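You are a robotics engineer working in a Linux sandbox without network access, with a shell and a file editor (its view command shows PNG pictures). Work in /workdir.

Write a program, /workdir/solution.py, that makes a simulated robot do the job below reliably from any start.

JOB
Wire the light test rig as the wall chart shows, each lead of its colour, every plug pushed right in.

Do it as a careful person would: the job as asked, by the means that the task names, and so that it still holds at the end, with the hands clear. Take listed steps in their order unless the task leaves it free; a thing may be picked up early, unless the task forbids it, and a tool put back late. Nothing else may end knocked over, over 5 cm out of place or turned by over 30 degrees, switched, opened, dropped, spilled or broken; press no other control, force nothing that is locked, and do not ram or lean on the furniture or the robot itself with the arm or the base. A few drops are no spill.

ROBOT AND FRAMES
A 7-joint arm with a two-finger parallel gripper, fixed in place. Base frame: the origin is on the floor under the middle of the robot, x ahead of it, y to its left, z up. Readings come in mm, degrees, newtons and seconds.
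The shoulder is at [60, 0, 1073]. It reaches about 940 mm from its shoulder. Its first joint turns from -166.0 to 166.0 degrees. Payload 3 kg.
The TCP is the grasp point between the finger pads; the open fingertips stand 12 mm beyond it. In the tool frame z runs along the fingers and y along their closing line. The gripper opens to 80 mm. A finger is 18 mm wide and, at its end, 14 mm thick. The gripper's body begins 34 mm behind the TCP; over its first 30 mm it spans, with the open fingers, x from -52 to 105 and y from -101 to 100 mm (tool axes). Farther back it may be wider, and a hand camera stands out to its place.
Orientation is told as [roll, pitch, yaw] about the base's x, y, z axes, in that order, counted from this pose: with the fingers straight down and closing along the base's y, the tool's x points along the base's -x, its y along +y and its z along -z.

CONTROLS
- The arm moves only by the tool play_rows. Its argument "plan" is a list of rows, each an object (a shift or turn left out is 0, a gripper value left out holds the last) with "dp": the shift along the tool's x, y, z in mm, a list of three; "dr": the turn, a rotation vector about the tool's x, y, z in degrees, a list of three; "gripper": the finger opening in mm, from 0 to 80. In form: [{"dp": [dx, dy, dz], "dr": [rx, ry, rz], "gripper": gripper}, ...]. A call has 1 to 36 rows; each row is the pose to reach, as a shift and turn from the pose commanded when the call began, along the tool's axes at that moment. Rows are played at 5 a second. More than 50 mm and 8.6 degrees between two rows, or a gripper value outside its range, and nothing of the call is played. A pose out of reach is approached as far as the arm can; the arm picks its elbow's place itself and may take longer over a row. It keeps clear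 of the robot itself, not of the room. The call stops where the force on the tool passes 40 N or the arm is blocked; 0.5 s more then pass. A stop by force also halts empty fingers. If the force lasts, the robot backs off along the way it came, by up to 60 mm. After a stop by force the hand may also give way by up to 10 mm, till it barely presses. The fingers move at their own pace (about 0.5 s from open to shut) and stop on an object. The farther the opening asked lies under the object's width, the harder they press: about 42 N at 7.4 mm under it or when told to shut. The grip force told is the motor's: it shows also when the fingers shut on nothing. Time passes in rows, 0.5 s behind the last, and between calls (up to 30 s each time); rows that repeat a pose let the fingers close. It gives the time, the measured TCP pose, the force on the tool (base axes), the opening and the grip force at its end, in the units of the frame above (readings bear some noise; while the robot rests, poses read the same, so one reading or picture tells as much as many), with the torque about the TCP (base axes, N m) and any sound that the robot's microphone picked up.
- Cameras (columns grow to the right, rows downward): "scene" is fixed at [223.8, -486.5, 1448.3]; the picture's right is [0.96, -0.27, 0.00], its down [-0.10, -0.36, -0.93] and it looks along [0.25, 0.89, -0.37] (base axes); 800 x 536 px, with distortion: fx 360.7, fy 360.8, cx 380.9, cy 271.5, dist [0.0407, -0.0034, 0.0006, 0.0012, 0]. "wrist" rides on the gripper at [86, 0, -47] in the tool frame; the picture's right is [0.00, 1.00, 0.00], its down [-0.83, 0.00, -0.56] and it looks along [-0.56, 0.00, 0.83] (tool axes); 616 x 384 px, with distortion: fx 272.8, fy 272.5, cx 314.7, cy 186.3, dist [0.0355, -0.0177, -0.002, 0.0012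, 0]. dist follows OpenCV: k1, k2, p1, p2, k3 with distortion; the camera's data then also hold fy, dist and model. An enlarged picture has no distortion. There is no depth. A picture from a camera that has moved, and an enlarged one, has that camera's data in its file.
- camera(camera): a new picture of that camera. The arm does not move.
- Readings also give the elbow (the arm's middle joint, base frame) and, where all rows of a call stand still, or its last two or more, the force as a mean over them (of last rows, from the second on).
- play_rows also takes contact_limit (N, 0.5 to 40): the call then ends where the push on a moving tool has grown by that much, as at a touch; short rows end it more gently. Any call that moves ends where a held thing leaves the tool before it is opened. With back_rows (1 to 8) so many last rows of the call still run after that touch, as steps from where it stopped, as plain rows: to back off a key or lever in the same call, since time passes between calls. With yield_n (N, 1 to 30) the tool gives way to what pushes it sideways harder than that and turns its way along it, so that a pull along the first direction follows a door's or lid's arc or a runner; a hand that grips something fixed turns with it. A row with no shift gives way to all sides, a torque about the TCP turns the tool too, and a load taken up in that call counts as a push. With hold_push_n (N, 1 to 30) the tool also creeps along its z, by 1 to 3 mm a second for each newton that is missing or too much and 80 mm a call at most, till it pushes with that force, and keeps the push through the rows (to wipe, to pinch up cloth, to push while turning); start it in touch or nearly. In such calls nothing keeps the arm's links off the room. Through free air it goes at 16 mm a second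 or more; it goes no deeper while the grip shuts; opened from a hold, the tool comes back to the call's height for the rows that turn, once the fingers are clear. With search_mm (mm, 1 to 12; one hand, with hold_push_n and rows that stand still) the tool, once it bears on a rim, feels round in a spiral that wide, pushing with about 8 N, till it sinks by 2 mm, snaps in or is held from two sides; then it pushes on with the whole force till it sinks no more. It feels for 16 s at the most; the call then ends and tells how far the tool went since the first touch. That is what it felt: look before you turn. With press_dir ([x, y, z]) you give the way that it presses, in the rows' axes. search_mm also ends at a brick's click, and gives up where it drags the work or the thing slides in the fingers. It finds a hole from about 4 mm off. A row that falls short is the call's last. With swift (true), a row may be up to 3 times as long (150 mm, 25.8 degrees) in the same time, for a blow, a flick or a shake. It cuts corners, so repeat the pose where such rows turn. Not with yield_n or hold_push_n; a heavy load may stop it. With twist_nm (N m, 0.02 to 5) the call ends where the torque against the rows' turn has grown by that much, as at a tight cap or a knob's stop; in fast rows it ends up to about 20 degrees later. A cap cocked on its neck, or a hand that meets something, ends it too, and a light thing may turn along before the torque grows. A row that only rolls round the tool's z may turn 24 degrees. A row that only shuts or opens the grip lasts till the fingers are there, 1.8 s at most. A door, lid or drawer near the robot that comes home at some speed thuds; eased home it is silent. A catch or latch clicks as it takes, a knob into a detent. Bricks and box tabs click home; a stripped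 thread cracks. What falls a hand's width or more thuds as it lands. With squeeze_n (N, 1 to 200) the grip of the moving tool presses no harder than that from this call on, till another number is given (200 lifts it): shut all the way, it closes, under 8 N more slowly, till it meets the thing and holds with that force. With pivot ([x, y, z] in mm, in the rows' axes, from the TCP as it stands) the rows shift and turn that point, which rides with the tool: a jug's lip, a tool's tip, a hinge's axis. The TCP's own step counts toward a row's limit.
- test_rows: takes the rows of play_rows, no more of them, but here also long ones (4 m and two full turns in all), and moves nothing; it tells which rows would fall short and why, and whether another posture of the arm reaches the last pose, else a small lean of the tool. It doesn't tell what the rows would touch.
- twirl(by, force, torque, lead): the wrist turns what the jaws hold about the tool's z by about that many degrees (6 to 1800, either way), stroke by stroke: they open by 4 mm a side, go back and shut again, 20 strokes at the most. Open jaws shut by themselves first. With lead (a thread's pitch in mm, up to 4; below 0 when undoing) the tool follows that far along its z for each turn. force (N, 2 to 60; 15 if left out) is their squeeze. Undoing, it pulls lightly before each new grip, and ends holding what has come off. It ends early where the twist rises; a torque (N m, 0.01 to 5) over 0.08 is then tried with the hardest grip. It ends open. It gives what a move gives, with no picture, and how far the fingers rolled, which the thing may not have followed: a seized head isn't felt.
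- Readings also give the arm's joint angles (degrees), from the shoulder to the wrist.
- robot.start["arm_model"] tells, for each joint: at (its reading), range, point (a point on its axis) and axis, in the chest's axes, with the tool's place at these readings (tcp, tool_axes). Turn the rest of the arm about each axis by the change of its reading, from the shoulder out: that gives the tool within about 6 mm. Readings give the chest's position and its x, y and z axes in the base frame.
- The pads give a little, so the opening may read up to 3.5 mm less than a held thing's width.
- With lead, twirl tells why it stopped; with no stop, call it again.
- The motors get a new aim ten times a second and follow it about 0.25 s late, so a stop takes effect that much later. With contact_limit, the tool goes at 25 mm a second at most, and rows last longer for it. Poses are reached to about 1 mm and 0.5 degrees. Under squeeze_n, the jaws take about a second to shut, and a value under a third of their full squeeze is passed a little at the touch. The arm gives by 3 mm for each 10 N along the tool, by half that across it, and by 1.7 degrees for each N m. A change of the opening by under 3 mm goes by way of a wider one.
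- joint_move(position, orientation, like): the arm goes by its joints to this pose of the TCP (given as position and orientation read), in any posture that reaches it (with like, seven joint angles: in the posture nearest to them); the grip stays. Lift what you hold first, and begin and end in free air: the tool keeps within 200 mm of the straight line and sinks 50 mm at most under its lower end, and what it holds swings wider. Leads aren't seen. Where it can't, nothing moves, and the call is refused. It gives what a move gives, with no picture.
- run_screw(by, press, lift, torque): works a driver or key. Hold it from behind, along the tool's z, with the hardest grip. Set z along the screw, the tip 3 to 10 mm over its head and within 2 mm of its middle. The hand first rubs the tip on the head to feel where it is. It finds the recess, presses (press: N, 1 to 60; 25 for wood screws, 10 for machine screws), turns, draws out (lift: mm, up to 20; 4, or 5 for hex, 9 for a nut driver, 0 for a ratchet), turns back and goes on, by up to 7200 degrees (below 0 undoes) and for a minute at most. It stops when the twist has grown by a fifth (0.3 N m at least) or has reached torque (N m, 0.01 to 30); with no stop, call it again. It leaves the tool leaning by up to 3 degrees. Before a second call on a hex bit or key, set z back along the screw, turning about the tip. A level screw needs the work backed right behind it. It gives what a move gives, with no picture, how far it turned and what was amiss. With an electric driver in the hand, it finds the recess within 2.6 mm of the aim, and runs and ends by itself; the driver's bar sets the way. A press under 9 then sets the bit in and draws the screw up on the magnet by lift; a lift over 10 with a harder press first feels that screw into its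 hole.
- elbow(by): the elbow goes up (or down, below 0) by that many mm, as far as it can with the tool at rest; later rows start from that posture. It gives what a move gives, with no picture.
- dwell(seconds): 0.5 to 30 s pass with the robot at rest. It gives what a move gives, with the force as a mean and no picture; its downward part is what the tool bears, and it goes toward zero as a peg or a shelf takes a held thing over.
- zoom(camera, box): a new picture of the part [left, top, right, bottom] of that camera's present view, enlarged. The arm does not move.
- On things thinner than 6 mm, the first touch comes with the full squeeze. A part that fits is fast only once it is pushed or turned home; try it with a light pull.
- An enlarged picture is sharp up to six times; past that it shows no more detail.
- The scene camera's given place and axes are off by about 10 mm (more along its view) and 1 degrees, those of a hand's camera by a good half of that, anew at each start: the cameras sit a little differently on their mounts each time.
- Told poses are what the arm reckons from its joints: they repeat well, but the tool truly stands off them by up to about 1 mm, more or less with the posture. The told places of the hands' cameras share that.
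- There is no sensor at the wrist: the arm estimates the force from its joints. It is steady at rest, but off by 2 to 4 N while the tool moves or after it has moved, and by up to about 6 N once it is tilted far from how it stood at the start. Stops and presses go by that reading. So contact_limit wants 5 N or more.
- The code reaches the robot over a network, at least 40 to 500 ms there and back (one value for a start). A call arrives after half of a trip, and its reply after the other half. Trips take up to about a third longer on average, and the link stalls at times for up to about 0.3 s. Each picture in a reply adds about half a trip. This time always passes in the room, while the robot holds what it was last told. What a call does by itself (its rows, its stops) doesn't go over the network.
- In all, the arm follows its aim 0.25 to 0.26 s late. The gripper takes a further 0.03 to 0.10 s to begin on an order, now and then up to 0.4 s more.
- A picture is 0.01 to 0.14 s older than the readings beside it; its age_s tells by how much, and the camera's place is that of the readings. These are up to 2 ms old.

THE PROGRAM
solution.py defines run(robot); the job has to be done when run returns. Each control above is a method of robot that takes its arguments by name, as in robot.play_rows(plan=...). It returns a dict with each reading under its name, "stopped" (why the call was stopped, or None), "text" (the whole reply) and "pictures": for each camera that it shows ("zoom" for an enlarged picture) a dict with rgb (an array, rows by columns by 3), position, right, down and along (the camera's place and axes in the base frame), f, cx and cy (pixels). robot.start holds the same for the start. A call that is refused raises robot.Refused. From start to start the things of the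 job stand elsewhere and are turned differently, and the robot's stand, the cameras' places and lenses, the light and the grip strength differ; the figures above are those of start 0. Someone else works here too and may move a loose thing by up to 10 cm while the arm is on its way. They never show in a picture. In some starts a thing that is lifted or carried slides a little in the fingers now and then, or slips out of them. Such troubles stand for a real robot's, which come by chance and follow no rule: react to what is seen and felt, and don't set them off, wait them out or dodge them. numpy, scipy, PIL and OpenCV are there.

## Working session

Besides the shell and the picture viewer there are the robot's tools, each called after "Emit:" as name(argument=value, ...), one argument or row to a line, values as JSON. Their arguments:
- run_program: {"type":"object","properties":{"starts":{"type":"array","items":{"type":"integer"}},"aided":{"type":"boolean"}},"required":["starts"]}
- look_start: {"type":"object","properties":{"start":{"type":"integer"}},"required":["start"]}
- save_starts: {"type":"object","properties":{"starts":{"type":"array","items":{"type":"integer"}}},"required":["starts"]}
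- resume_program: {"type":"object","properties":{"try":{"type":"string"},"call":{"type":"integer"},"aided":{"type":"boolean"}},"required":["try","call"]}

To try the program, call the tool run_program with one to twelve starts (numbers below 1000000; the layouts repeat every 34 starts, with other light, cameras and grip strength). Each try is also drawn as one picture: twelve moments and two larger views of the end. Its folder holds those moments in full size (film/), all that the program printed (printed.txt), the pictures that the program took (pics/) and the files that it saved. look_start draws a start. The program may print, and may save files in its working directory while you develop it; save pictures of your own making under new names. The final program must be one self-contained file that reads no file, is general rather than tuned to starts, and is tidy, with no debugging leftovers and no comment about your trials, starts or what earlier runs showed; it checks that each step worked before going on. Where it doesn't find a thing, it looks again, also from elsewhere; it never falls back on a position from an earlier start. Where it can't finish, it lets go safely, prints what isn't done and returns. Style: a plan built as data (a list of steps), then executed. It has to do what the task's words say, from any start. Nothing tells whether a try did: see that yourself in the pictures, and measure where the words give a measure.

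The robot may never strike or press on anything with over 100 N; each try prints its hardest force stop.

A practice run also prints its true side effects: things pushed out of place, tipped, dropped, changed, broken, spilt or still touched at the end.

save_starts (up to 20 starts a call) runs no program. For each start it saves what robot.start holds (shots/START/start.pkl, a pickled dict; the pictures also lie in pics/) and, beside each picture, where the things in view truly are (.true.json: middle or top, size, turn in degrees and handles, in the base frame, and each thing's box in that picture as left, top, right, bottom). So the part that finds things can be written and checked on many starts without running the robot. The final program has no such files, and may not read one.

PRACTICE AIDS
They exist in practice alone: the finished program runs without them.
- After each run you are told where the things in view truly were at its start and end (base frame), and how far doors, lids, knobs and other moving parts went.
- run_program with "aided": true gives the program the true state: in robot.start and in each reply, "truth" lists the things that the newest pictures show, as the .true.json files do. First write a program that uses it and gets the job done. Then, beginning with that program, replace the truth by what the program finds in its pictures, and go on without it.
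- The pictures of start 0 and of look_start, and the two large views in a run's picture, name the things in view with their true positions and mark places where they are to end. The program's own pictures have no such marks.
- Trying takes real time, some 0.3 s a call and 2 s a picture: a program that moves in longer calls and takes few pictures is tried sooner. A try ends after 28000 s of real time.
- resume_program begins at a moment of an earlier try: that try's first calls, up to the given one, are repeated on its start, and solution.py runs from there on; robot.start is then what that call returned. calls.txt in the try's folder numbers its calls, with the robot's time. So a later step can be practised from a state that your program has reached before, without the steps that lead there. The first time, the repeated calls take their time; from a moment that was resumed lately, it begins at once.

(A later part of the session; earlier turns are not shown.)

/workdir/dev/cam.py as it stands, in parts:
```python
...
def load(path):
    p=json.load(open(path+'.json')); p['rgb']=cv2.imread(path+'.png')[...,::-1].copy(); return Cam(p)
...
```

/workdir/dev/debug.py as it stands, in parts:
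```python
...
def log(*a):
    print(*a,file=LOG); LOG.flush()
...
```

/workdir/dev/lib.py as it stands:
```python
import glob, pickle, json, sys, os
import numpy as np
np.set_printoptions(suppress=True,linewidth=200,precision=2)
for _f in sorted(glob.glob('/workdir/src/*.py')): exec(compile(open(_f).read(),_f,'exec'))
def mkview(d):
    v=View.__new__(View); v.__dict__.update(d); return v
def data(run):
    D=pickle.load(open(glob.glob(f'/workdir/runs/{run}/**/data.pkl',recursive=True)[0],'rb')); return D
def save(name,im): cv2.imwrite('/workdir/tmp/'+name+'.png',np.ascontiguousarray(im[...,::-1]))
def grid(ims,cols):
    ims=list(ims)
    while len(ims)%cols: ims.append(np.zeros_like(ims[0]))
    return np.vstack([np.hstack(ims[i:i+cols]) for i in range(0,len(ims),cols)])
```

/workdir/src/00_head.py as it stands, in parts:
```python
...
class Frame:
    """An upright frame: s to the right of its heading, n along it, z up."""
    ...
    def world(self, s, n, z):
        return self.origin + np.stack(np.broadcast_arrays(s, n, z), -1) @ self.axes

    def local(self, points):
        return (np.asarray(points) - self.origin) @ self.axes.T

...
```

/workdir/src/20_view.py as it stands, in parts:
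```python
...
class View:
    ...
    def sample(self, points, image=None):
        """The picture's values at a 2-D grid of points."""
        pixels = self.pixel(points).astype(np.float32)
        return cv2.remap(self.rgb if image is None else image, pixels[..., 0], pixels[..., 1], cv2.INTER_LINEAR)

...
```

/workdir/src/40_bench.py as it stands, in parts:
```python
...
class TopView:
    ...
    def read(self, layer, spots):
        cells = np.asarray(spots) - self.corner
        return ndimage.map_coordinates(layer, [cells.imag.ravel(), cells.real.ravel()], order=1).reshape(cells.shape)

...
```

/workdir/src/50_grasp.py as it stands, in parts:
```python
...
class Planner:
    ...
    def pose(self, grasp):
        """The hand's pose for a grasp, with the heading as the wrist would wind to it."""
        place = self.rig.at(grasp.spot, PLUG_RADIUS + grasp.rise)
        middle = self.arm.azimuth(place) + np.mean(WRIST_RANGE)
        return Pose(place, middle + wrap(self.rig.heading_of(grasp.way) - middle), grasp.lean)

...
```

```bash
cd /workdir; cat runs/008_start4/printed.txt runs/008_start1/printed.txt; ls runs/008_start4; f=$(find runs/008_start4 -name log.txt); head -70 $f | cut -c1-330
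```

```text
calls.txt
film
film.png
log.txt
pics
printed.txt
rec.pkl
solution.py
   #1 t3  play10  at 187.7,-140.1,303.2 w80.1 f[1. 1. 0.] q[ 45  -1 -17 125   2  50 -17]  
   #3 t5  play6  at 120.6,-76.8,184.0 w80.1 f[ 2.  1. -0.] q[ 49  19 -14 119  11  32 -18]  
   #5 t7  play9  at -129.3,-78.8,184.3 w80.1 f[ 1.  0. -0.] q[ 68  21  -9 116   2  33  13]  
   #7 t10  play8  at -230.2,-99.9,181.1 w80.1 f[1. 0. 0.] q[ 86  26 -18 108   1  44  64]  
   #9 t12  play7  at -49.6,-91.1,165.7 w80.1 f[ 1.  1. -0.] q[ 64  25 -15 110  16  54  35]  
   #11 t16  play14  at 120.7,-91.1,165.5 w80.1 f[ 1.  1. -0.] q[ 48  25 -11 110  -2  52 -46]  
   #13 t19  play8  at -118.2,-79.0,180.8 w80.1 f[0. 0. 0.] q[ 59  21  -2 116   7  36 -33]  
   #15 t22  play9  at -39.9,-92.8,337.0 w80.1 f[1. 1. 1.] q[ 58  -2  -7 133 -10  18  14]  
   #17 t25 look_over_bench play11  at -259.2,-118.3,265.3 w80.1 f[ 0.  2. -1.] q[67 35  1 75  9 94 22]  
   #19 t28 look_over_bench play8  at -18.5,-118.6,265.9 w80.1 f[ 2.  2. -1.] q[53 24 -5 94  3 89  2]  
   #21 t30 look_over_bench play8  at 220.3,-118.6,265.4 w80.1 f[ 1.  2. -1.] q[ 40  30 -14  86  -1  90 -19]  
SURVEY v10 black(-309,-252)@172:1.44 black(-258,-259)@173:1.45 black(-183,-207)@179:1.41 black(-131,-208)@179:1.43 red(-16,-264)@-168:1.35 red(34,-251)@-164:1.39 green(40,-165)@-179:1.44 green(92,-160)@-170:1.43 blue(225,-186)@162:1.36 blue(274,-201)@166:1.38
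   #23 t33  play11  at 120.1,-243.4,22.3 w19.9 f[ 2.  1. -0.] q[ 41  25  -6 143  12  13 -21]  
   #24 t36  play18 {'contact_limit': 6} at 121.1,-243.2,14.2 w19.9 f[1. 1. 1.] q[ 40  26  -5 143  12  12 -22] stopped in row 10: the force on the tool changed by as much as was asked; the commanded pose now lies on the row's line, as far along as the tool got 
   #25 t38  play5  at 119.0,-243.6,126.7 w19.9 f[0. 0. 2.] q[ 45   7 -12 147   3  27 -14]  
RIG Frame(origin=array([530.26752379, 501.58082476, 740.88894714]), heading=np.float64(45.018650955400815)) [ 1.6   0.5  -9.11 -0.94  0.35 -0.42]
   #26 t40 look_over_bench play8  at 220.7,-118.1,265.7 w79.9 f[-0.  1.  0.] q[ 39  29 -14  85  -2  91 -19]  
   #28 t42 look_over_bench play8  at -19.4,-118.0,266.8 w79.9 f[ 1.  2. -1.] q[54 24 -6 93  4 90  2]  
   #30 t45 look_over_bench play8  at -259.3,-118.8,266.4 w79.9 f[2. 2. 1.] q[68 35  0 76 10 94 21]  
SURVEY v13 black(-309,-251)@172:1.43 black(-258,-258)@172:1.43 black(-182,-205)@177:1.47 black(-131,-206)@178:1.46 red(-16,-262)@-168:1.36 red(34,-250)@-164:1.37 green(40,-164)@-179:1.44 green(91,-158)@-170:1.44 blue(224,-185)@161:1.35 blue(274,-200)@165:1.36
MOVE dimmer IN PLUG cost 0.00 swing -172 ('black(-309,-251)@172', 1, -6.0, 0, 0, 6, 0.7)
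   #32 t51 pick play24  at -312.7,-279.0,163.4 w25.8 f[ 1.  0. -1.] q[  62   12   23  132   -9   36 -119]  
   #33 t52 pick play3  at -315.1,-286.7,158.6 w25.8 f[ 0. -0. -1.] q[  61   12   24  132   -9   37 -126]  
   #35 t55 pick play9  at -309.4,-246.4,36.5 w25.8 f[-0.  2. -1.] q[  58   36   21  116   -3   41 -137]  
   #36 t58 pick play10 {'contact_limit': 7} at -309.4,-246.0,15.0 w25.8 f[ 1.  2. -0.] q[  59   39   20  115   -4   40 -136]  
   #37 t59 pick play4  at -309.4,-246.0,14.9 w12.8 f[ 1.  2. -0.] q[  59   39   20  115   -4   40 -137]  
   #38 t61 insert/carry play5  at -309.6,-245.7,50.0 w12.8 f[ 2.  2. -1.] q[  57   35   22  117   -3   43 -137]  
   #39 t67 insert/carry play28  at -259.0,-89.0,115.2 w12.8 f[ 1. -0.  0.] q[ 95  34 -24 113  18  22   9]  
   #40 t68 insert/carry play3  at -255.9,-79.0,114.9 w12.8 f[ 1. -1. -0.] q[ 96  36 -26 111  18  23  16]  
   #41 t70 insert play7  at -256.3,-39.3,49.6 w12.8 f[1. 0. 0.] q[ 89  48 -21 100  20  21  14]  
   HELD [(('black', np.float64(-256.5), np.float64(-35.2), np.float64(41.1), 1, 90), array([-0.2,  4.1, -8.5]))] due 6.0 -7.715876553612819
   #43 t73 insert play12 {'contact_limit': 6} at -255.3,-24.3,49.7 w12.8 f[0. 3. 0.] q[ 88  50 -21  96  20  23  14] stopped in row 9: the force on the tool changed by as much as was asked; the commanded pose now lies on the row's line, as far along as the tool got 
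   #44 t81 insert play10 {'hold_push_n': 20, 'search_mm': 5} at -255.3,-18.3,50.3 w12.8 f[-1. -7.  1.] q[ 86  50 -20  94  19  26  14] stopped in row 10: it sank and bears again, or is held from two sides; the commanded pose is now the measured one {'the tool went since the first touch': [3.5, 3.5, 0.4], 'heard': 'snap'}
      TEXT clock: 81.0 | position: [336.8, 669.1, 791.2] | orientation: [0.0, -14.8, 45.3] | ft_force: [0.0, 0.2, 1.1] | mean force: [-6.3, -4.22, 0.64] | wrist_torque: [-0.07, -0.12, 0.01] | gripper_width: 12.8 | grip_force: 44.0 | joint angles: [86.5, 50.4, -20.1, 93.8, 18.9, 25.6, 13.6] | elbow: [106.3, 290.8, 1214.9] | joint
   #45 t82 insert/let_go play4  at -255.3,-18.3,50.3 w23.6 f[-1.  1. -0.] q[ 86  50 -20  94  19  26  14]  
   #46 t84 insert/let_go/rise play6  at -255.0,-47.8,164.2 w23.6 f[-0. -1.  1.] q[ 92  34 -25 104  13  32  17]  
   #47 t86 look_over_bench play8  at -259.5,-117.7,266.1 w79.7 f[ 1.  2. -1.] q[ 83  37 -20  75  20  96  15]  
   #49 t89 look_over_bench play9  at -18.8,-119.2,266.2 w79.7 f[ 0.  2. -0.] q[ 72  26 -29  93  12  91  -4]  
   #51 t92 look_over_bench play8  at 220.5,-117.6,264.8 w79.7 f[ 2.  3. -1.] q[ 55  34 -35  84   8  92 -26]  
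   #52 t93 look_over_bench elbo0 {'by': 200} at 220.2,-117.5,265.6 w79.7 f[ 2.  2. -2.] q[ 48  31 -25  85   3  91 -22]  
SURVEY v18 black(-257,-260)@150:1.40 black(-181,-210)@170:1.43 black(-131,-207)@179:1.40 red(-16,-263)@-167:1.34 red(34,-250)@-164:1.37 green(40,-164)@-178:1.43 green(91,-159)@-170:1.42 blue(225,-186)@162:1.36 blue(274,-201)@165:1.38
MOVE supply OUT PLUG cost 0.00 swing -150 ('black(-257,-260)@150', 1, -6.0, 0, 0, 6, 0.7)
   #54 t99 pick play24  at -275.2,-291.7,158.4 w26.4 f[ 0.  1. -0.] q[  73    7    9  138   -2   34 -112]  
   #56 t101 pick play9  at -255.2,-255.7,36.8 w26.4 f[ 0.  1. -2.] q[  68   29    8  127   18   34 -137]  
   #57 t104 pick play10 {'contact_limit': 7} at -254.7,-256.2,14.9 w26.4 f[ 0.  2. -1.] q[  69   32    7  126   20   32 -138]  
   #58 t106 pick play4  at -254.6,-256.1,14.9 w12.6 f[ 1.  2. -1.] q[  68   32    7  126   20   32 -138]  
   #59 t107 insert/carry play5  at -254.4,-256.3,49.5 w12.6 f[ 1.  1. -1.] q[  68   27    7  127   18   36 -136]  
   #60 t113 insert/carry play27  at -340.9,-78.0,116.3 w12.6 f[ 1. -0. -1.] q[108  45 -35 100  27  31  18]  
   #61 t115 insert play7  at -339.8,-40.6,49.3 w12.6 f[-0. -0.  0.] q[100  56 -29  88  29  29  16]  
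   HELD [(('black', np.float64(-339.9), np.float64(-36.6), np.float64(40.1), 0, 90), array([-0.1,  4. , -9.2]))] due 6.0 -7.715876553612819
   #63 t118 insert play12 {'contact_limit': 6} at -339.6,-26.8,50.1 w12.6 f[-1. -1.  0.] q[ 99  58 -29  85  28  31  17] stopped in row 7: the force on the tool changed by as much as was asked; the commanded pose now lies on the row's line, as far along as the tool got 
   #64 t121 insert play10 {'hold_push_n': 20, 'search_mm': 5} at -339.8,-17.6,50.5 w12.6 f[  1. -10.   2.] q[ 97  59 -29  81  28  34  17] stopped in row 10: it sank and bears again, or is held from two sides; the commanded pose is now the measured one {'the tool went since the first touch': [4.9, 5.0, 0.4], 'heard': 'snap'}
      TEXT clock: 121.2 | position: [277.5, 729.3, 791.4] | orientation: [-0.3, -15.0, 45.0] | ft_force: [-0.8, -1.4, 0.5] | mean force: [-6.33, -7.22, 1.58] | wrist_torque: [-0.15, 0.04, 0.13] | gripper_width: 12.6 | grip_force: 44.1 | joint angles: [97.4, 59.2, -29.1, 81.2, 27.6, 34.0, 17.4] | elbow: [60.0, 310.9, 1172.8] | jo
   #65 t123 insert/let_go play4  at -339.8,-17.7,50.5 w23.5 f[ 0. -0.  0.] q[ 97  59 -29  81  28  34  17]  
   #66 t125 insert/let_go/rise play6  at -340.1,-46.9,165.1 w23.5 f[1. 1. 0.] q[105  44 -35  92  23  39  19]  
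   #67 t127 look_over_bench play8  at -258.5,-117.9,264.9 w79.7 f[ 2.  1. -1.] q[ 88  38 -29  75  25  97  13]  
   #69 t129 look_over_bench play8  at -19.3,-117.6,265.9 w79.7 f[ 1.  3. -1.] q[ 81  29 -39  92  16  91  -7]  
   #71 t132 look_over_bench play9  at 221.1,-116.6,265.7 w79.7 f[ 1.  2. -1.] q[ 61  36 -43  84  13  92 -29]  
   #72 t133 look_over_bench elbo0 {'by': 200} at 220.9,-116.6,265.8 w79.7 f[ 1.  0. -0.] q[ 43  30 -19  85   1  91 -21]  
SURVEY v23 black(-347,-17)@1:0.86 black(-181,-210)@173:1.45 black(-131,-207)@179:1.40 red(-16,-262)@-167:1.36 red(34,-250)@-164:1.39 green(41,-164)@-174:1.41 green(92,-158)@-169:1.43 blue(225,-185)@162:1.35 blue(274,-200)@166:1.37
MOVE splitter IN PLUG cost 0.00 swing -173 ('black(-181,-210)@173', 1, -6.0, 0, 0, 6, 0.7)
   #74 t139 pick play23  at -152.6,-238.6,166.7 w25.7 f[-0. -0.  0.] q[  58    4    8  142   -4   33 -135]  
   #75 t140 pick play4  at -186.0,-245.3,159.6 w25.7 f[ 0. -0.  1.] q[  59    6   11  140   -2   34 -146]  
   #77 t143 pick play9  at -181.1,-205.9,36.9 w25.7 f[ 1.  1. -2.] q[  58   32    8  121    4   42 -157]  
   #78 t146 pick play10 {'contact_limit': 7} at -182.1,-206.9,14.4 w25.7 f[ 2.  1. -1.] q[  60   35    7  120    5   40 -158]  
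   #79 t148 pick play4  at -182.1,-207.1,14.3 w12.6 f[ 2.  1. -1.] q[  60   35    7  120    5   40 -158]  
   #80 t149 insert/carry play5  at -182.2,-206.8,49.6 w12.6 f[ 2.  1. -0.] q[  59   30    7  121    5   44 -157]  
   #81 t155 insert/carry play27  at -137.1,-98.5,115.4 w12.6 f[-1.  1. -1.] q[ 86  28 -23 124  32  16 -21]  
   #82 t157 insert/carry play4  at -132.4,-78.8,114.7 w12.6 f[-1.  1. -1.] q[ 92  32 -30 120  30  19  -4]  
   #83 t159 insert play7  at -131.1,-39.7,49.2 w12.6 f[-0. -0. -1.] q[ 83  44 -23 109  33  17  -7]  
```

View /workdir/runs/008_start4/film.png

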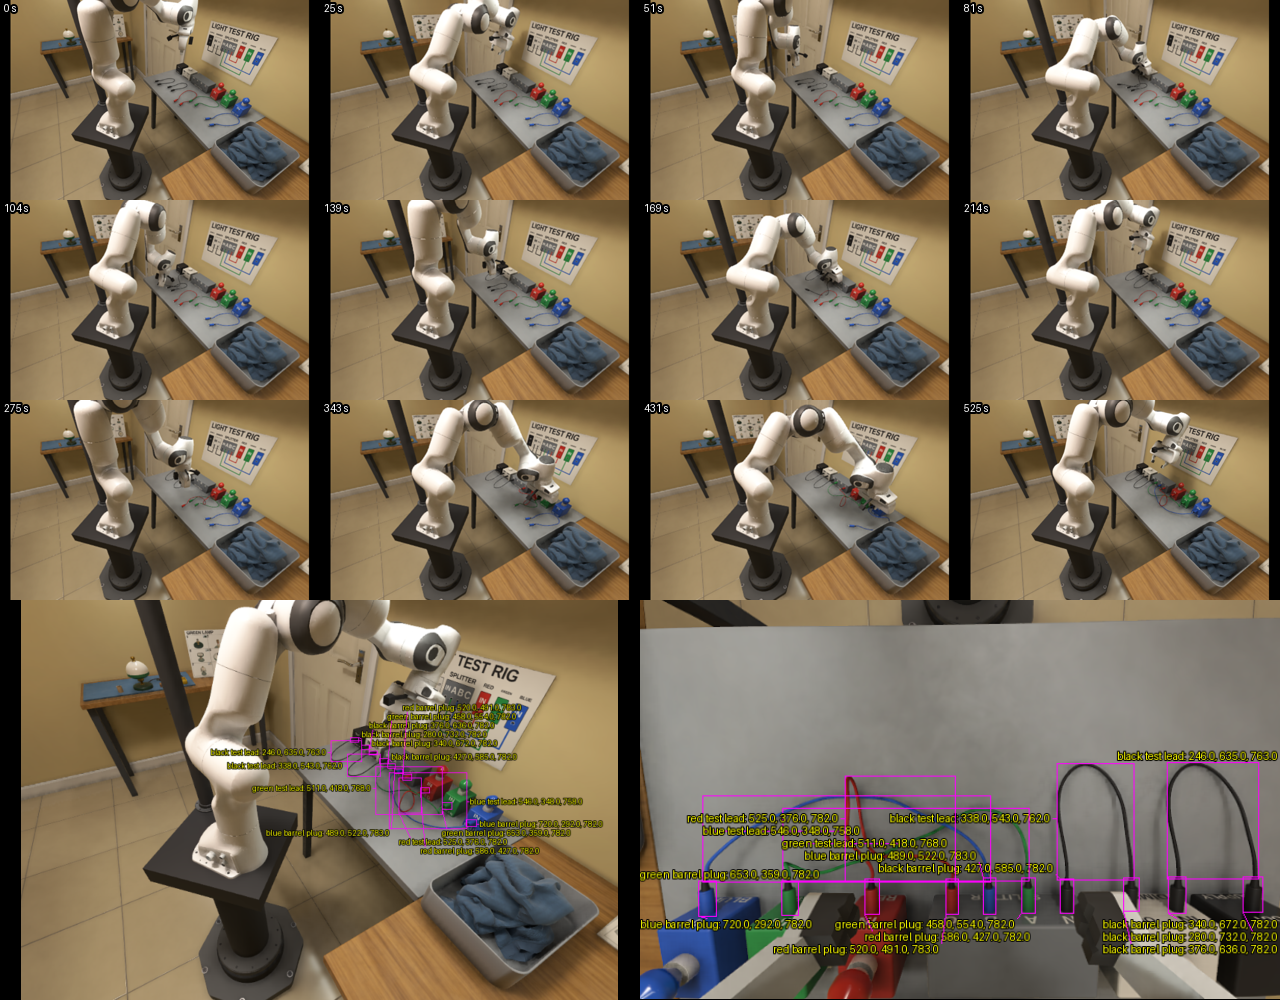

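```bash
cd /workdir; cat > dev/brief.sh <<'E'
#!/bin/bash
# brief view of a run's log
grep -E "SURVEY|MOVE|TROUBLE|HELD|hold_push|Traceback|Error|RIG|NOTE" runs/$1/log.txt | grep -v TEXT | sed -E "s/np\.float64//g; s/stopped in row [0-9]+: //; s/; the commanded pose[^{]*//; s/\{'hold_push_n[^}]*\}//; s/the tool went since the first touch/went/; s/q\[[^]]*\]//; s/it sank and bears again, or is held from two sides/sank/" | cut -c1-${2:-260}
E
chmod +x dev/brief.sh; dev/brief.sh 008_start1; echo; dev/brief.sh 008_start4 | grep -vE "SURVEY"
```

```text
SURVEY v10 black(-346,-244)@-178:1.46 black(-295,-242)@-177:1.44 black(-240,-132)@152:1.40 black(-194,-156)@150:1.43 red(-54,-162)@-151:1.35 red(-9,-135)@-147:1.33 green(115,-160)@172:1.43 green(166,-164)@176:1.44 blue(224,-196)@160:1.37 blue(273,-212)@164:1.4
RIG Frame(origin=array([778.86024979,  80.49649122, 739.99336905]), heading=(0.10742950050561484)) [ 3.4  -1.67 -2.85 -0.34  0.3  -0.27]
SURVEY v13 black(-347,-243)@-179:1.44 black(-295,-241)@-177:1.44 black(-241,-131)@152:1.40 black(-194,-156)@150:1.43 red(-54,-161)@-151:1.34 red(-9,-134)@-147:1.34 green(115,-159)@172:1.43 green(166,-164)@175:1.44 blue(224,-195)@160:1.40 blue(273,-211)@165:1.3
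MOVE dimmer IN PLUG cost 0.00 swing -181 ('black(-347,-243)@-179', 1, -6.0, 0, 0, 6, 0.7)
   HELD [(('black', (-254.6), (-34.4), (42.0), 0, 90), array([ 1.2,  5.2, -7.4]))] due 6.0 -7.715876553612819
   #45 t83 insert play10  at -256.1,-18.1,50.9 w12.6 f[-1. -9.  2.]  sank{'went': [5.0, 0.0, 1.2], 'heard': 'snap'}
SURVEY v18 black(-272,-246)@168:1.44 black(-237,-112)@-32:1.04 black(-195,-155)@150:1.36 red(-54,-161)@-151:1.33 red(-10,-135)@-148:1.34 green(115,-159)@172:1.43 green(166,-163)@176:1.42 blue(224,-195)@160:1.40 blue(274,-211)@165:1.42
MOVE supply OUT PLUG cost 0.00 swing -168 ('black(-272,-246)@168', 1, -6.0, 0, 0, 6, 0.7)
   HELD [(('black', (-338.6), (-34.2), (41.0), 180, 90), array([ 0.8,  4.7, -8.1]))] due 6.0 -7.715876553612819
   #66 t129 insert play10  at -340.5,-17.4,50.2 w13.0 f[ -3. -10.   1.]  sank{'went': [5.3, 0.1, 0.9], 'heard': 'snap'}
SURVEY v23 black(-348,-8)@-0:0.87 black(-254,-17)@-0:0.91 black(-248,-143)@149:1.14 black(-194,-156)@150:1.43 red(-53,-161)@-150:1.33 red(-9,-135)@-147:1.35 green(114,-160)@172:1.44 green(166,-163)@176:1.40 blue(224,-195)@160:1.39 blue(273,-211)@165:1.40
MOVE splitter IN PLUG cost 1.49 swing -149 ('black(-248,-143)@149', 1, -6.0, 0, 0, 6, 0.7)
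   HELD [(('black', (-128.6), (-33.6), (43.0), 0, 90), array([ 1.3,  6.1, -7.2]))] due 6.0 -7.715876553612819
   #86 t176 insert play10  at -132.6,-18.3,49.6 w13.0 f[ -3. -10.   1.]  sank{'went': [5.4, 0.5, 0.3], 'heard': 'snap'}
SURVEY v28 black(-347,-3)@8:0.89 black(-216,-173)@82:1.33 black(-115,-81)@-169:1.24 black(-112,-39)@1:1.09 red(-53,-160)@-151:1.21 red(-9,-135)@-147:1.34 green(116,-159)@175:1.45 green(166,-164)@176:1.43 blue(224,-195)@161:1.38 blue(273,-211)@164:1.39
MOVE dimmer OUT PLUG cost 0.00 swing -82 ('black(-216,-173)@82', 1, -6.0, 0, 0, 6, 0.7)
   HELD [(('black', (-203.6), (-34.5), (41.0), 0, 90), array([ 0.4,  5.1, -7.9]))] due 6.0 -7.715876553612819
   #105 t218 insert play10  at -204.3,-17.2,51.7 w12.8 f[ -1. -10.   1.]  sank{'went': [6.7, 0.3, 1.9], 'heard': 'snap'}
SURVEY v33 black(-348,-3)@9:0.88 black(-89,-116)@-165:1.24 red(-53,-160)@-152:1.35 red(-9,-135)@-146:1.33 green(115,-159)@172:1.41 green(166,-164)@176:1.41 blue(224,-195)@161:1.40 blue(273,-211)@165:1.38
MOVE splitter C PLUG cost 0.00 swing -208 ('red(-53,-160)@-152', 1, -6.0, 0, 0, 6, 0.7)
   HELD [(('red', (1.4), (-35.9), (42.0), 0, 89), array([ 1.2,  4.1, -7.1]))] due 6.0 -7.715876553612819
   #127 t263 insert play10  at -0.7,-17.6,49.4 w12.8 f[-2. -9.  1.]  sank{'went': [7.0, 0.0, -0.3], 'heard': 'snap'}
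SURVEY v38 black(-347,-1)@4:0.91 black(-70,-140)@-91:1.38 red(-9,-135)@-148:1.33 red(7,-33)@-167:1.12 green(115,-159)@172:1.43 green(166,-164)@176:1.43 blue(224,-195)@160:1.40 blue(273,-211)@165:1.40
MOVE red IN PLUG cost 1.36 swing 148 ('red(-9,-135)@-148', 1, -6.0, 0, -10, 6, 0.7)
   HELD [(('red', (92.4), (-36.0), (42.0), 1, 91), array([ 0.6,  3.9, -6.8]))] due 6.0 -7.715876553612819
   #149 t313 insert play10  at 91.8,-17.1,49.2 w13.0 f[-4. -9.  1.]  sank{'went': [5.3, 0.1, 0.0], 'heard': 'snap'}
SURVEY v43 black(-348,-1)@8:0.88 black(-70,-140)@-90:1.39 red(6,-34)@-171:1.00 green(116,-159)@175:1.45 green(167,-164)@176:1.43 blue(224,-196)@160:1.39 blue(274,-212)@165:1.39
MOVE green IN PLUG cost 0.00 swing -175 ('green(116,-159)@175', 1, -6.0, 0, 0, 6, 0.7)
   HELD [(('green', (187.4), (-35.2), (42.0), 0, 90), array([ 0.5,  4.3, -7.7]))] due 6.0 -7.715876553612819
   #170 t355 insert play10  at 186.6,-17.3,49.7 w12.8 f[-2. -9.  2.]  sank{'went': [6.8, 0.1, -0.2], 'heard': 'snap'}
SURVEY v48 black(-347,-3)@6:0.91 black(-196,-17)@-0:0.86 black(-70,-141)@-91:1.39 red(6,-34)@-174:1.00 green(170,-164)@156:1.43 green(187,-33)@-169:0.94 blue(224,-195)@160:1.40 blue(273,-211)@164:1.39
MOVE splitter A PLUG cost 0.00 swing -156 ('green(170,-164)@156', 1, -6.0, 0, 0, 6, 0.7)
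   HELD [(('green', (-87.6), (-34.7), (43.0), 1, 90), array([ 0.5,  5.2, -6.4]))] due 6.0 -7.715876553612819
   #190 t400 insert play10  at -88.1,-18.2,48.8 w13.0 f[-3. -9.  1.]  sank{'went': [5.5, 0.2, -0.3], 'heard': 'snap'}
SURVEY v53 black(-347,-3)@7:0.91 black(-70,-140)@-90:1.39 red(5,-33)@-174:1.03 green(184,-33)@180:0.94 blue(224,-195)@161:1.38 blue(273,-211)@164:1.40
MOVE blue IN PLUG cost 0.00 swing -161 ('blue(224,-195)@161', 1, -6.0, 0, 0, 6, 0.7)
   HELD [(('blue', (282.4), (-35.4), (42.0), 0, 90), array([ 0.8,  4.1, -7.2]))] due 6.0 -7.715876553612819
   #210 t442 insert play10  at 281.5,-17.2,49.8 w12.8 f[-3. -9.  2.]  sank{'went': [6.8, 0.2, 0.2], 'heard': 'snap'}
SURVEY v58 black(-347,-3)@8:0.89 black(-70,-140)@-90:1.37 red(5,-34)@-174:1.05 green(186,-33)@-174:0.93 blue(271,-215)@159:1.40
MOVE splitter B PLUG cost 0.27 swing -159 ('blue(271,-215)@159', 1, -6.0, -8, 0, 6, 0.7)
   HELD [(('blue', (-43.6), (-35.8), (42.0), 1, 90), array([ 0.5,  4.1, -6.9]))] due 6.0 -7.715876553612819
   #230 t490 insert play10  at -43.5,-17.5,49.4 w13.0 f[-1. -9. -0.]  sank{'went': [5.9, -0.5, 0.0], 'heard': 'snap'}
SURVEY v63 black(-347,-3)@8:0.88 black(-70,-141)@-91:1.40 red(4,-34)@-177:1.04 green(186,-33)@-173:0.94

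RIG Frame(origin=array([530.26752379, 501.58082476, 740.88894714]), heading=(45.018650955400815)) [ 1.6   0.5  -9.11 -0.94  0.35 -0.42]
MOVE dimmer IN PLUG cost 0.00 swing -172 ('black(-309,-251)@172', 1, -6.0, 0, 0, 6, 0.7)
   HELD [(('black', (-256.5), (-35.2), (41.1), 1, 90), array([-0.2,  4.1, -8.5]))] due 6.0 -7.715876553612819
   #44 t81 insert play10  at -255.3,-18.3,50.3 w12.8 f[-1. -7.  1.]  sank{'went': [3.5, 3.5, 0.4], 'heard': 'snap'}
MOVE supply OUT PLUG cost 0.00 swing -150 ('black(-257,-260)@150', 1, -6.0, 0, 0, 6, 0.7)
   HELD [(('black', (-339.9), (-36.6), (40.1), 0, 90), array([-0.1,  4. , -9.2]))] due 6.0 -7.715876553612819
   #64 t121 insert play10  at -339.8,-17.6,50.5 w12.6 f[  1. -10.   2.]  sank{'went': [4.9, 5.0, 0.4], 'heard': 'snap'}
MOVE splitter IN PLUG cost 0.00 swing -173 ('black(-181,-210)@173', 1, -6.0, 0, 0, 6, 0.7)
   HELD [(('black', (-131.3), (-35.9), (41.1), 0, 90), array([-0.2,  3.8, -8.1]))] due 6.0 -7.715876553612819
   #86 t169 insert play10  at -131.8,-17.2,49.4 w12.6 f[ 1. -9.  1.]  sank{'went': [3.7, 3.5, 0.1], 'heard': 'snap'}
MOVE dimmer OUT PLUG cost 0.00 swing -118 ('black(-161,-239)@118', 1, -6.0, 0, 0, 6, 0.7)
   HELD [(('black', (-204.1), (-36.6), (40.1), 1, 89), array([ 0.1,  3. , -8.8]))] due 6.0 -7.715876553612819
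   #106 t208 insert play10  at -203.8,-16.4,50.6 w12.8 f[ 1. -9.  1.]  sank{'went': [4.6, 4.7, 0.7], 'heard': 'snap'}
MOVE red IN PLUG cost 0.00 swing -192 ('red(-17,-263)@-168', 1, -6.0, 0, 0, 6, 0.7)
   HELD [(('red', (92.1), (-36.0), (41.1), 0, 90), array([ 0.3,  3.9, -8.5]))] due 6.0 -7.715876553612819
   #128 t258 insert play10  at 92.4,-18.1,50.0 w12.6 f[-1. -8.  1.]  sank{'went': [3.8, 3.6, 0.1], 'heard': 'snap'}
MOVE splitter C PLUG cost 0.00 swing -187 ('red(55,-247)@-173', 1, -6.0, 0, 0, 6, 0.7)
   HELD [(('red', (0.2), (-34.5), (40.1), -179, 90), array([-0.1,  4.9, -9.2]))] due 6.0 -7.715876553612819
   #150 t307 insert play10  at 0.3,-18.5,52.1 w12.8 f[ 2. -8.  1.]  sank{'went': [3.6, 3.8, 2.0], 'heard': 'snap'}
MOVE green IN PLUG cost 0.27 swing -185 ('green(40,-165)@-175', 1, -6.0, 8, 0, 6, 0.7)
   HELD [(('green', (186.9), (-36.0), (41.1), 0, 90), array([-0.1,  3.6, -8.9]))] due 6.0 -7.715876553612819
   #172 t356 insert play10  at 187.5,-17.6,50.0 w12.6 f[ 0. -9.  1.]  sank{'went': [4.1, 3.6, 0.3], 'heard': 'snap'}
MOVE splitter A PLUG cost 0.93 swing -187 ('green(93,-159)@-173', 1, -6.0, 8, -20, 6, 0.7)
   HELD [(('green', (-87.5), (-31.7), (41.1), 1, 90), array([-0.2,  8.5, -8.3]))] due 6.0 -7.715876553612819
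   #193 t398 insert play10  at -87.7,-22.4,50.0 w12.8 f[ 1. -9.  0.]  sank{'went': [4.5, 4.7, 0.4], 'heard': 'snap'}
MOVE blue IN PLUG cost 0.00 swing -162 ('blue(225,-186)@162', 1, -6.0, 0, 0, 6, 0.7)
   HELD [(('blue', (281.6), (-36.0), (42.1), 0, 90), array([-0.5,  4. , -7.8]))] due 6.0 -7.715876553612819
   #213 t444 insert play10  at 282.4,-18.3,49.4 w12.8 f[ 1. -9. -1.]  sank{'went': [3.5, 3.6, 0.2], 'heard': 'snap'}
MOVE splitter B PLUG cost 0.27 swing -158 ('blue(275,-203)@158', 1, -6.0, -8, 0, 6, 0.7)
   HELD [(('blue', (-43.6), (-37.4), (41.1), 1, 88), array([ 0.2,  2.4, -7.8]))] due 6.0 -7.715876553612819
   #233 t491 insert play10  at -43.3,-16.1,50.9 w12.8 f[ 0. -8. -0.]  sank{'went': [3.8, 3.3, 1.0], 'heard': 'snap'}
```

```bash
cd /workdir; cat >> dev/lib.py <<'E'
def rec(run):
    R=pickle.load(open(f'/workdir/runs/{run}/rec.pkl','rb'))
    for x in R['views']:
        d=dict(x['view']); d['rgb']=cv2.imdecode(d['rgb'],1); x['v']=mkview(d); x['frame']=x['rig'] and Frame(*x['rig'])
    return R
def ortho(x,s0=-430,s1=400,n0=-340,n1=40,z=7,k=1.0,label=None):
    S,N=np.meshgrid(np.arange(s0,s1,1/k),np.arange(n1,n0,-1/k))
    im=x['v'].sample(x['frame'].world(S,N,z)).copy()
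    if label is not None: cv2.putText(im,str(label),(4,im.shape[0]-6),0,.6,(255,255,0),1)
    return im
def mosaic(R,i,s0=-430,s1=400,n0=-340,n1=40,k=1.0):
    xs=R['views'][i-2:i+1]; ims=[ortho(x,s0,s1,n0,n1,k=k) for x in xs]
    near=np.argmin([abs(np.arange(s0,s1,1/k)-x['frame'].local(x['v'].place)[0]) for x in xs],0)
    im=np.choose(near[None,:,None],ims).astype(np.uint8).copy(); cv2.putText(im,f"v{i}",(4,im.shape[0]-6),0,.6,(255,255,0),1); return im
def surveys(R):
    I=[i for i,x in enumerate(R['views']) if x['stack'][-1:]==['look_over_bench']]; return I[2::3]
E
cat > dev/sv.py <<'E'
exec(open('/workdir/dev/lib.py').read())
# sv.py run cols k s0 s1 [indices...]
R=rec(sys.argv[1]); cols=int(sys.argv[2]); k=float(sys.argv[3]); s0,s1=map(int,sys.argv[4:6])
I=[int(a) for a in sys.argv[6:]] or surveys(R)[1:]
save('a',grid([mosaic(R,i,s0,s1,k=k) if i in surveys(R) else ortho(R['views'][i],s0,s1,k=k,label=i) for i in I],cols))
E
python dev/sv.py 008_start1 3 1.2 -430 20 13 18 23 24 28 33; grep -A14 "MOVE splitter IN" runs/008_start1/log.txt | cut -c1-150
```

```text
MOVE splitter IN PLUG cost 1.49 swing -149 ('black(-248,-143)@149', 1, -6.0, 0, 0, 6, 0.7)
   #76 t147 pick play24  at -266.4,-175.1,159.4 w26.2 f[-2. -1.  2.] q[  20   29   14  105  -10   47 -110]  
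   #78 t150 pick play9  at -243.8,-136.3,36.3 w26.2 f[-4. -1.  2.] q[  13   50   16   89    1   51 -126]  
   #79 t153 pick play10 {'contact_limit': 7} at -242.8,-135.9,14.4 w26.2 f[-2.  2.  4.] q[  13   53   16   88    0   50 -126]  
   #80 t154 pick play4  at -242.8,-135.9,14.4 w12.8 f[-2.  2.  3.] q[  13   53   16   88    0   50 -126]  
   #81 t156 insert/carry play5  at -242.7,-136.4,49.2 w12.8 f[-1.  1.  1.] q[  12   48   17   90    1   52 -126]  
   #82 t162 insert/carry play28  at -134.3,-78.2,114.9 w12.8 f[-5.  2. -1.] q[ 44  37 -25 110  22  23   6]  {'heard': 'pop'}
   #83 t164 insert play7  at -129.9,-39.7,50.2 w12.8 f[-1. -1.  1.] q[ 38  49 -21  98  24  22   5]  
   HELD [(('black', np.float64(-128.6), np.float64(-33.6), np.float64(43.0), 0, 90), array([ 1.3,  6.1, -7.2]))] due 6.0 -7.715876553612819
   #85 t167 insert play12 {'contact_limit': 6} at -132.2,-24.3,49.2 w12.8 f[-4.  2.  0.] q[ 36  51 -20  94  24  24   5] stopped in row 8: the force on
   #86 t176 insert play10 {'hold_push_n': 20, 'search_mm': 5} at -132.6,-18.3,49.6 w13.0 f[ -3. -10.   1.] q[ 36  52 -20  92  23  26   6] stopped in r
      TEXT clock: 175.5 | position: [760.3, 213.1, 789.6] | orientation: [0.6, -15.1, -0.9] | ft_force: [-1.3, 2.8, 0.6] | mean force: [-9.67, 3.01, 1
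   #87 t177 insert/let_go play4  at -132.4,-18.2,49.8 w23.9 f[-2. -0.  2.] q[ 36  52 -20  92  23  26   6]  
   #88 t179 insert/let_go/rise play6  at -132.7,-48.0,164.3 w23.9 f[-1.  0.  0.] q[ 42  35 -26 102  17  32   9]  
   #89 t181 look_over_bench play8  at -260.3,-117.9,265.9 w80.0 f[-1. -1.  4.] q[ 34  52 -16  48  22 106  22]  
```

View /workdir/tmp/a.png

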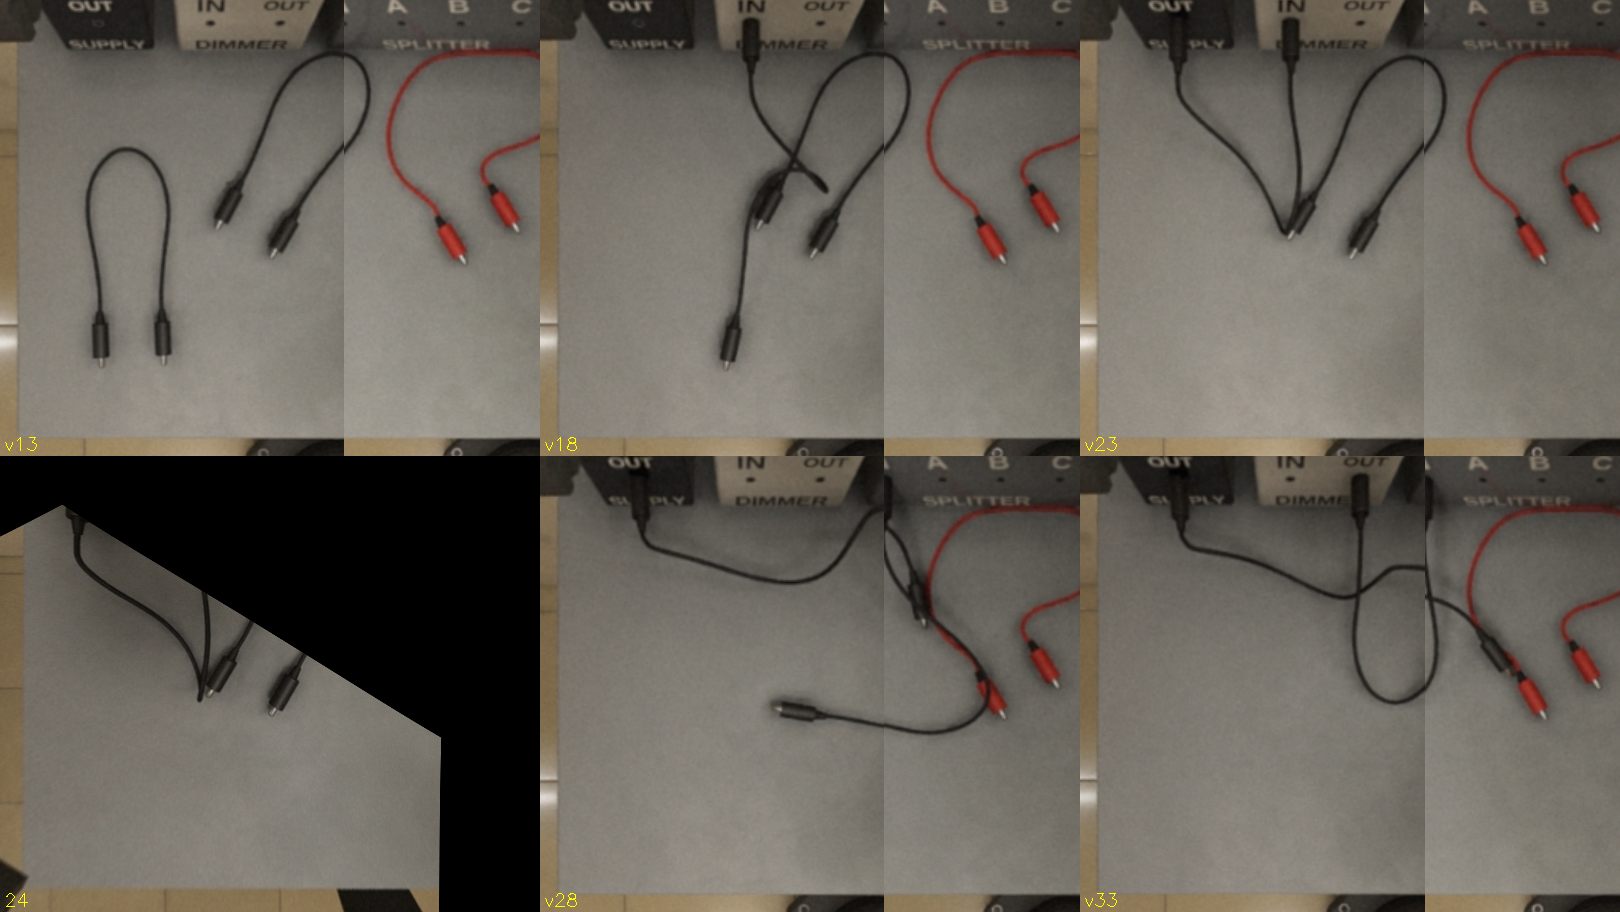

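```bash
cd /workdir; cat > dev/t10.py <<'E'
exec(open('dev/lib.py').read())
R=rec('008_start4'); V=R['views']
save('a',grid([x['v'].rgb[::-1,::-1] for x in V[-7:-1]],3))
ims=[ortho(x,-400,340,-90,30,z=42,k=2,label=i) for i,x in enumerate(V[-10:-1])]
save('b',grid(ims[:6],1))
Z=[x['v'].rgb[::-1,::-1] for x in V if x['stack'][-1]=='insert']
save('c',cv2.resize(grid(Z,5),None,fx=.5,fy=.5,interpolation=cv2.INTER_AREA))
E
python dev/t10.py
```

```text
(no output)
```

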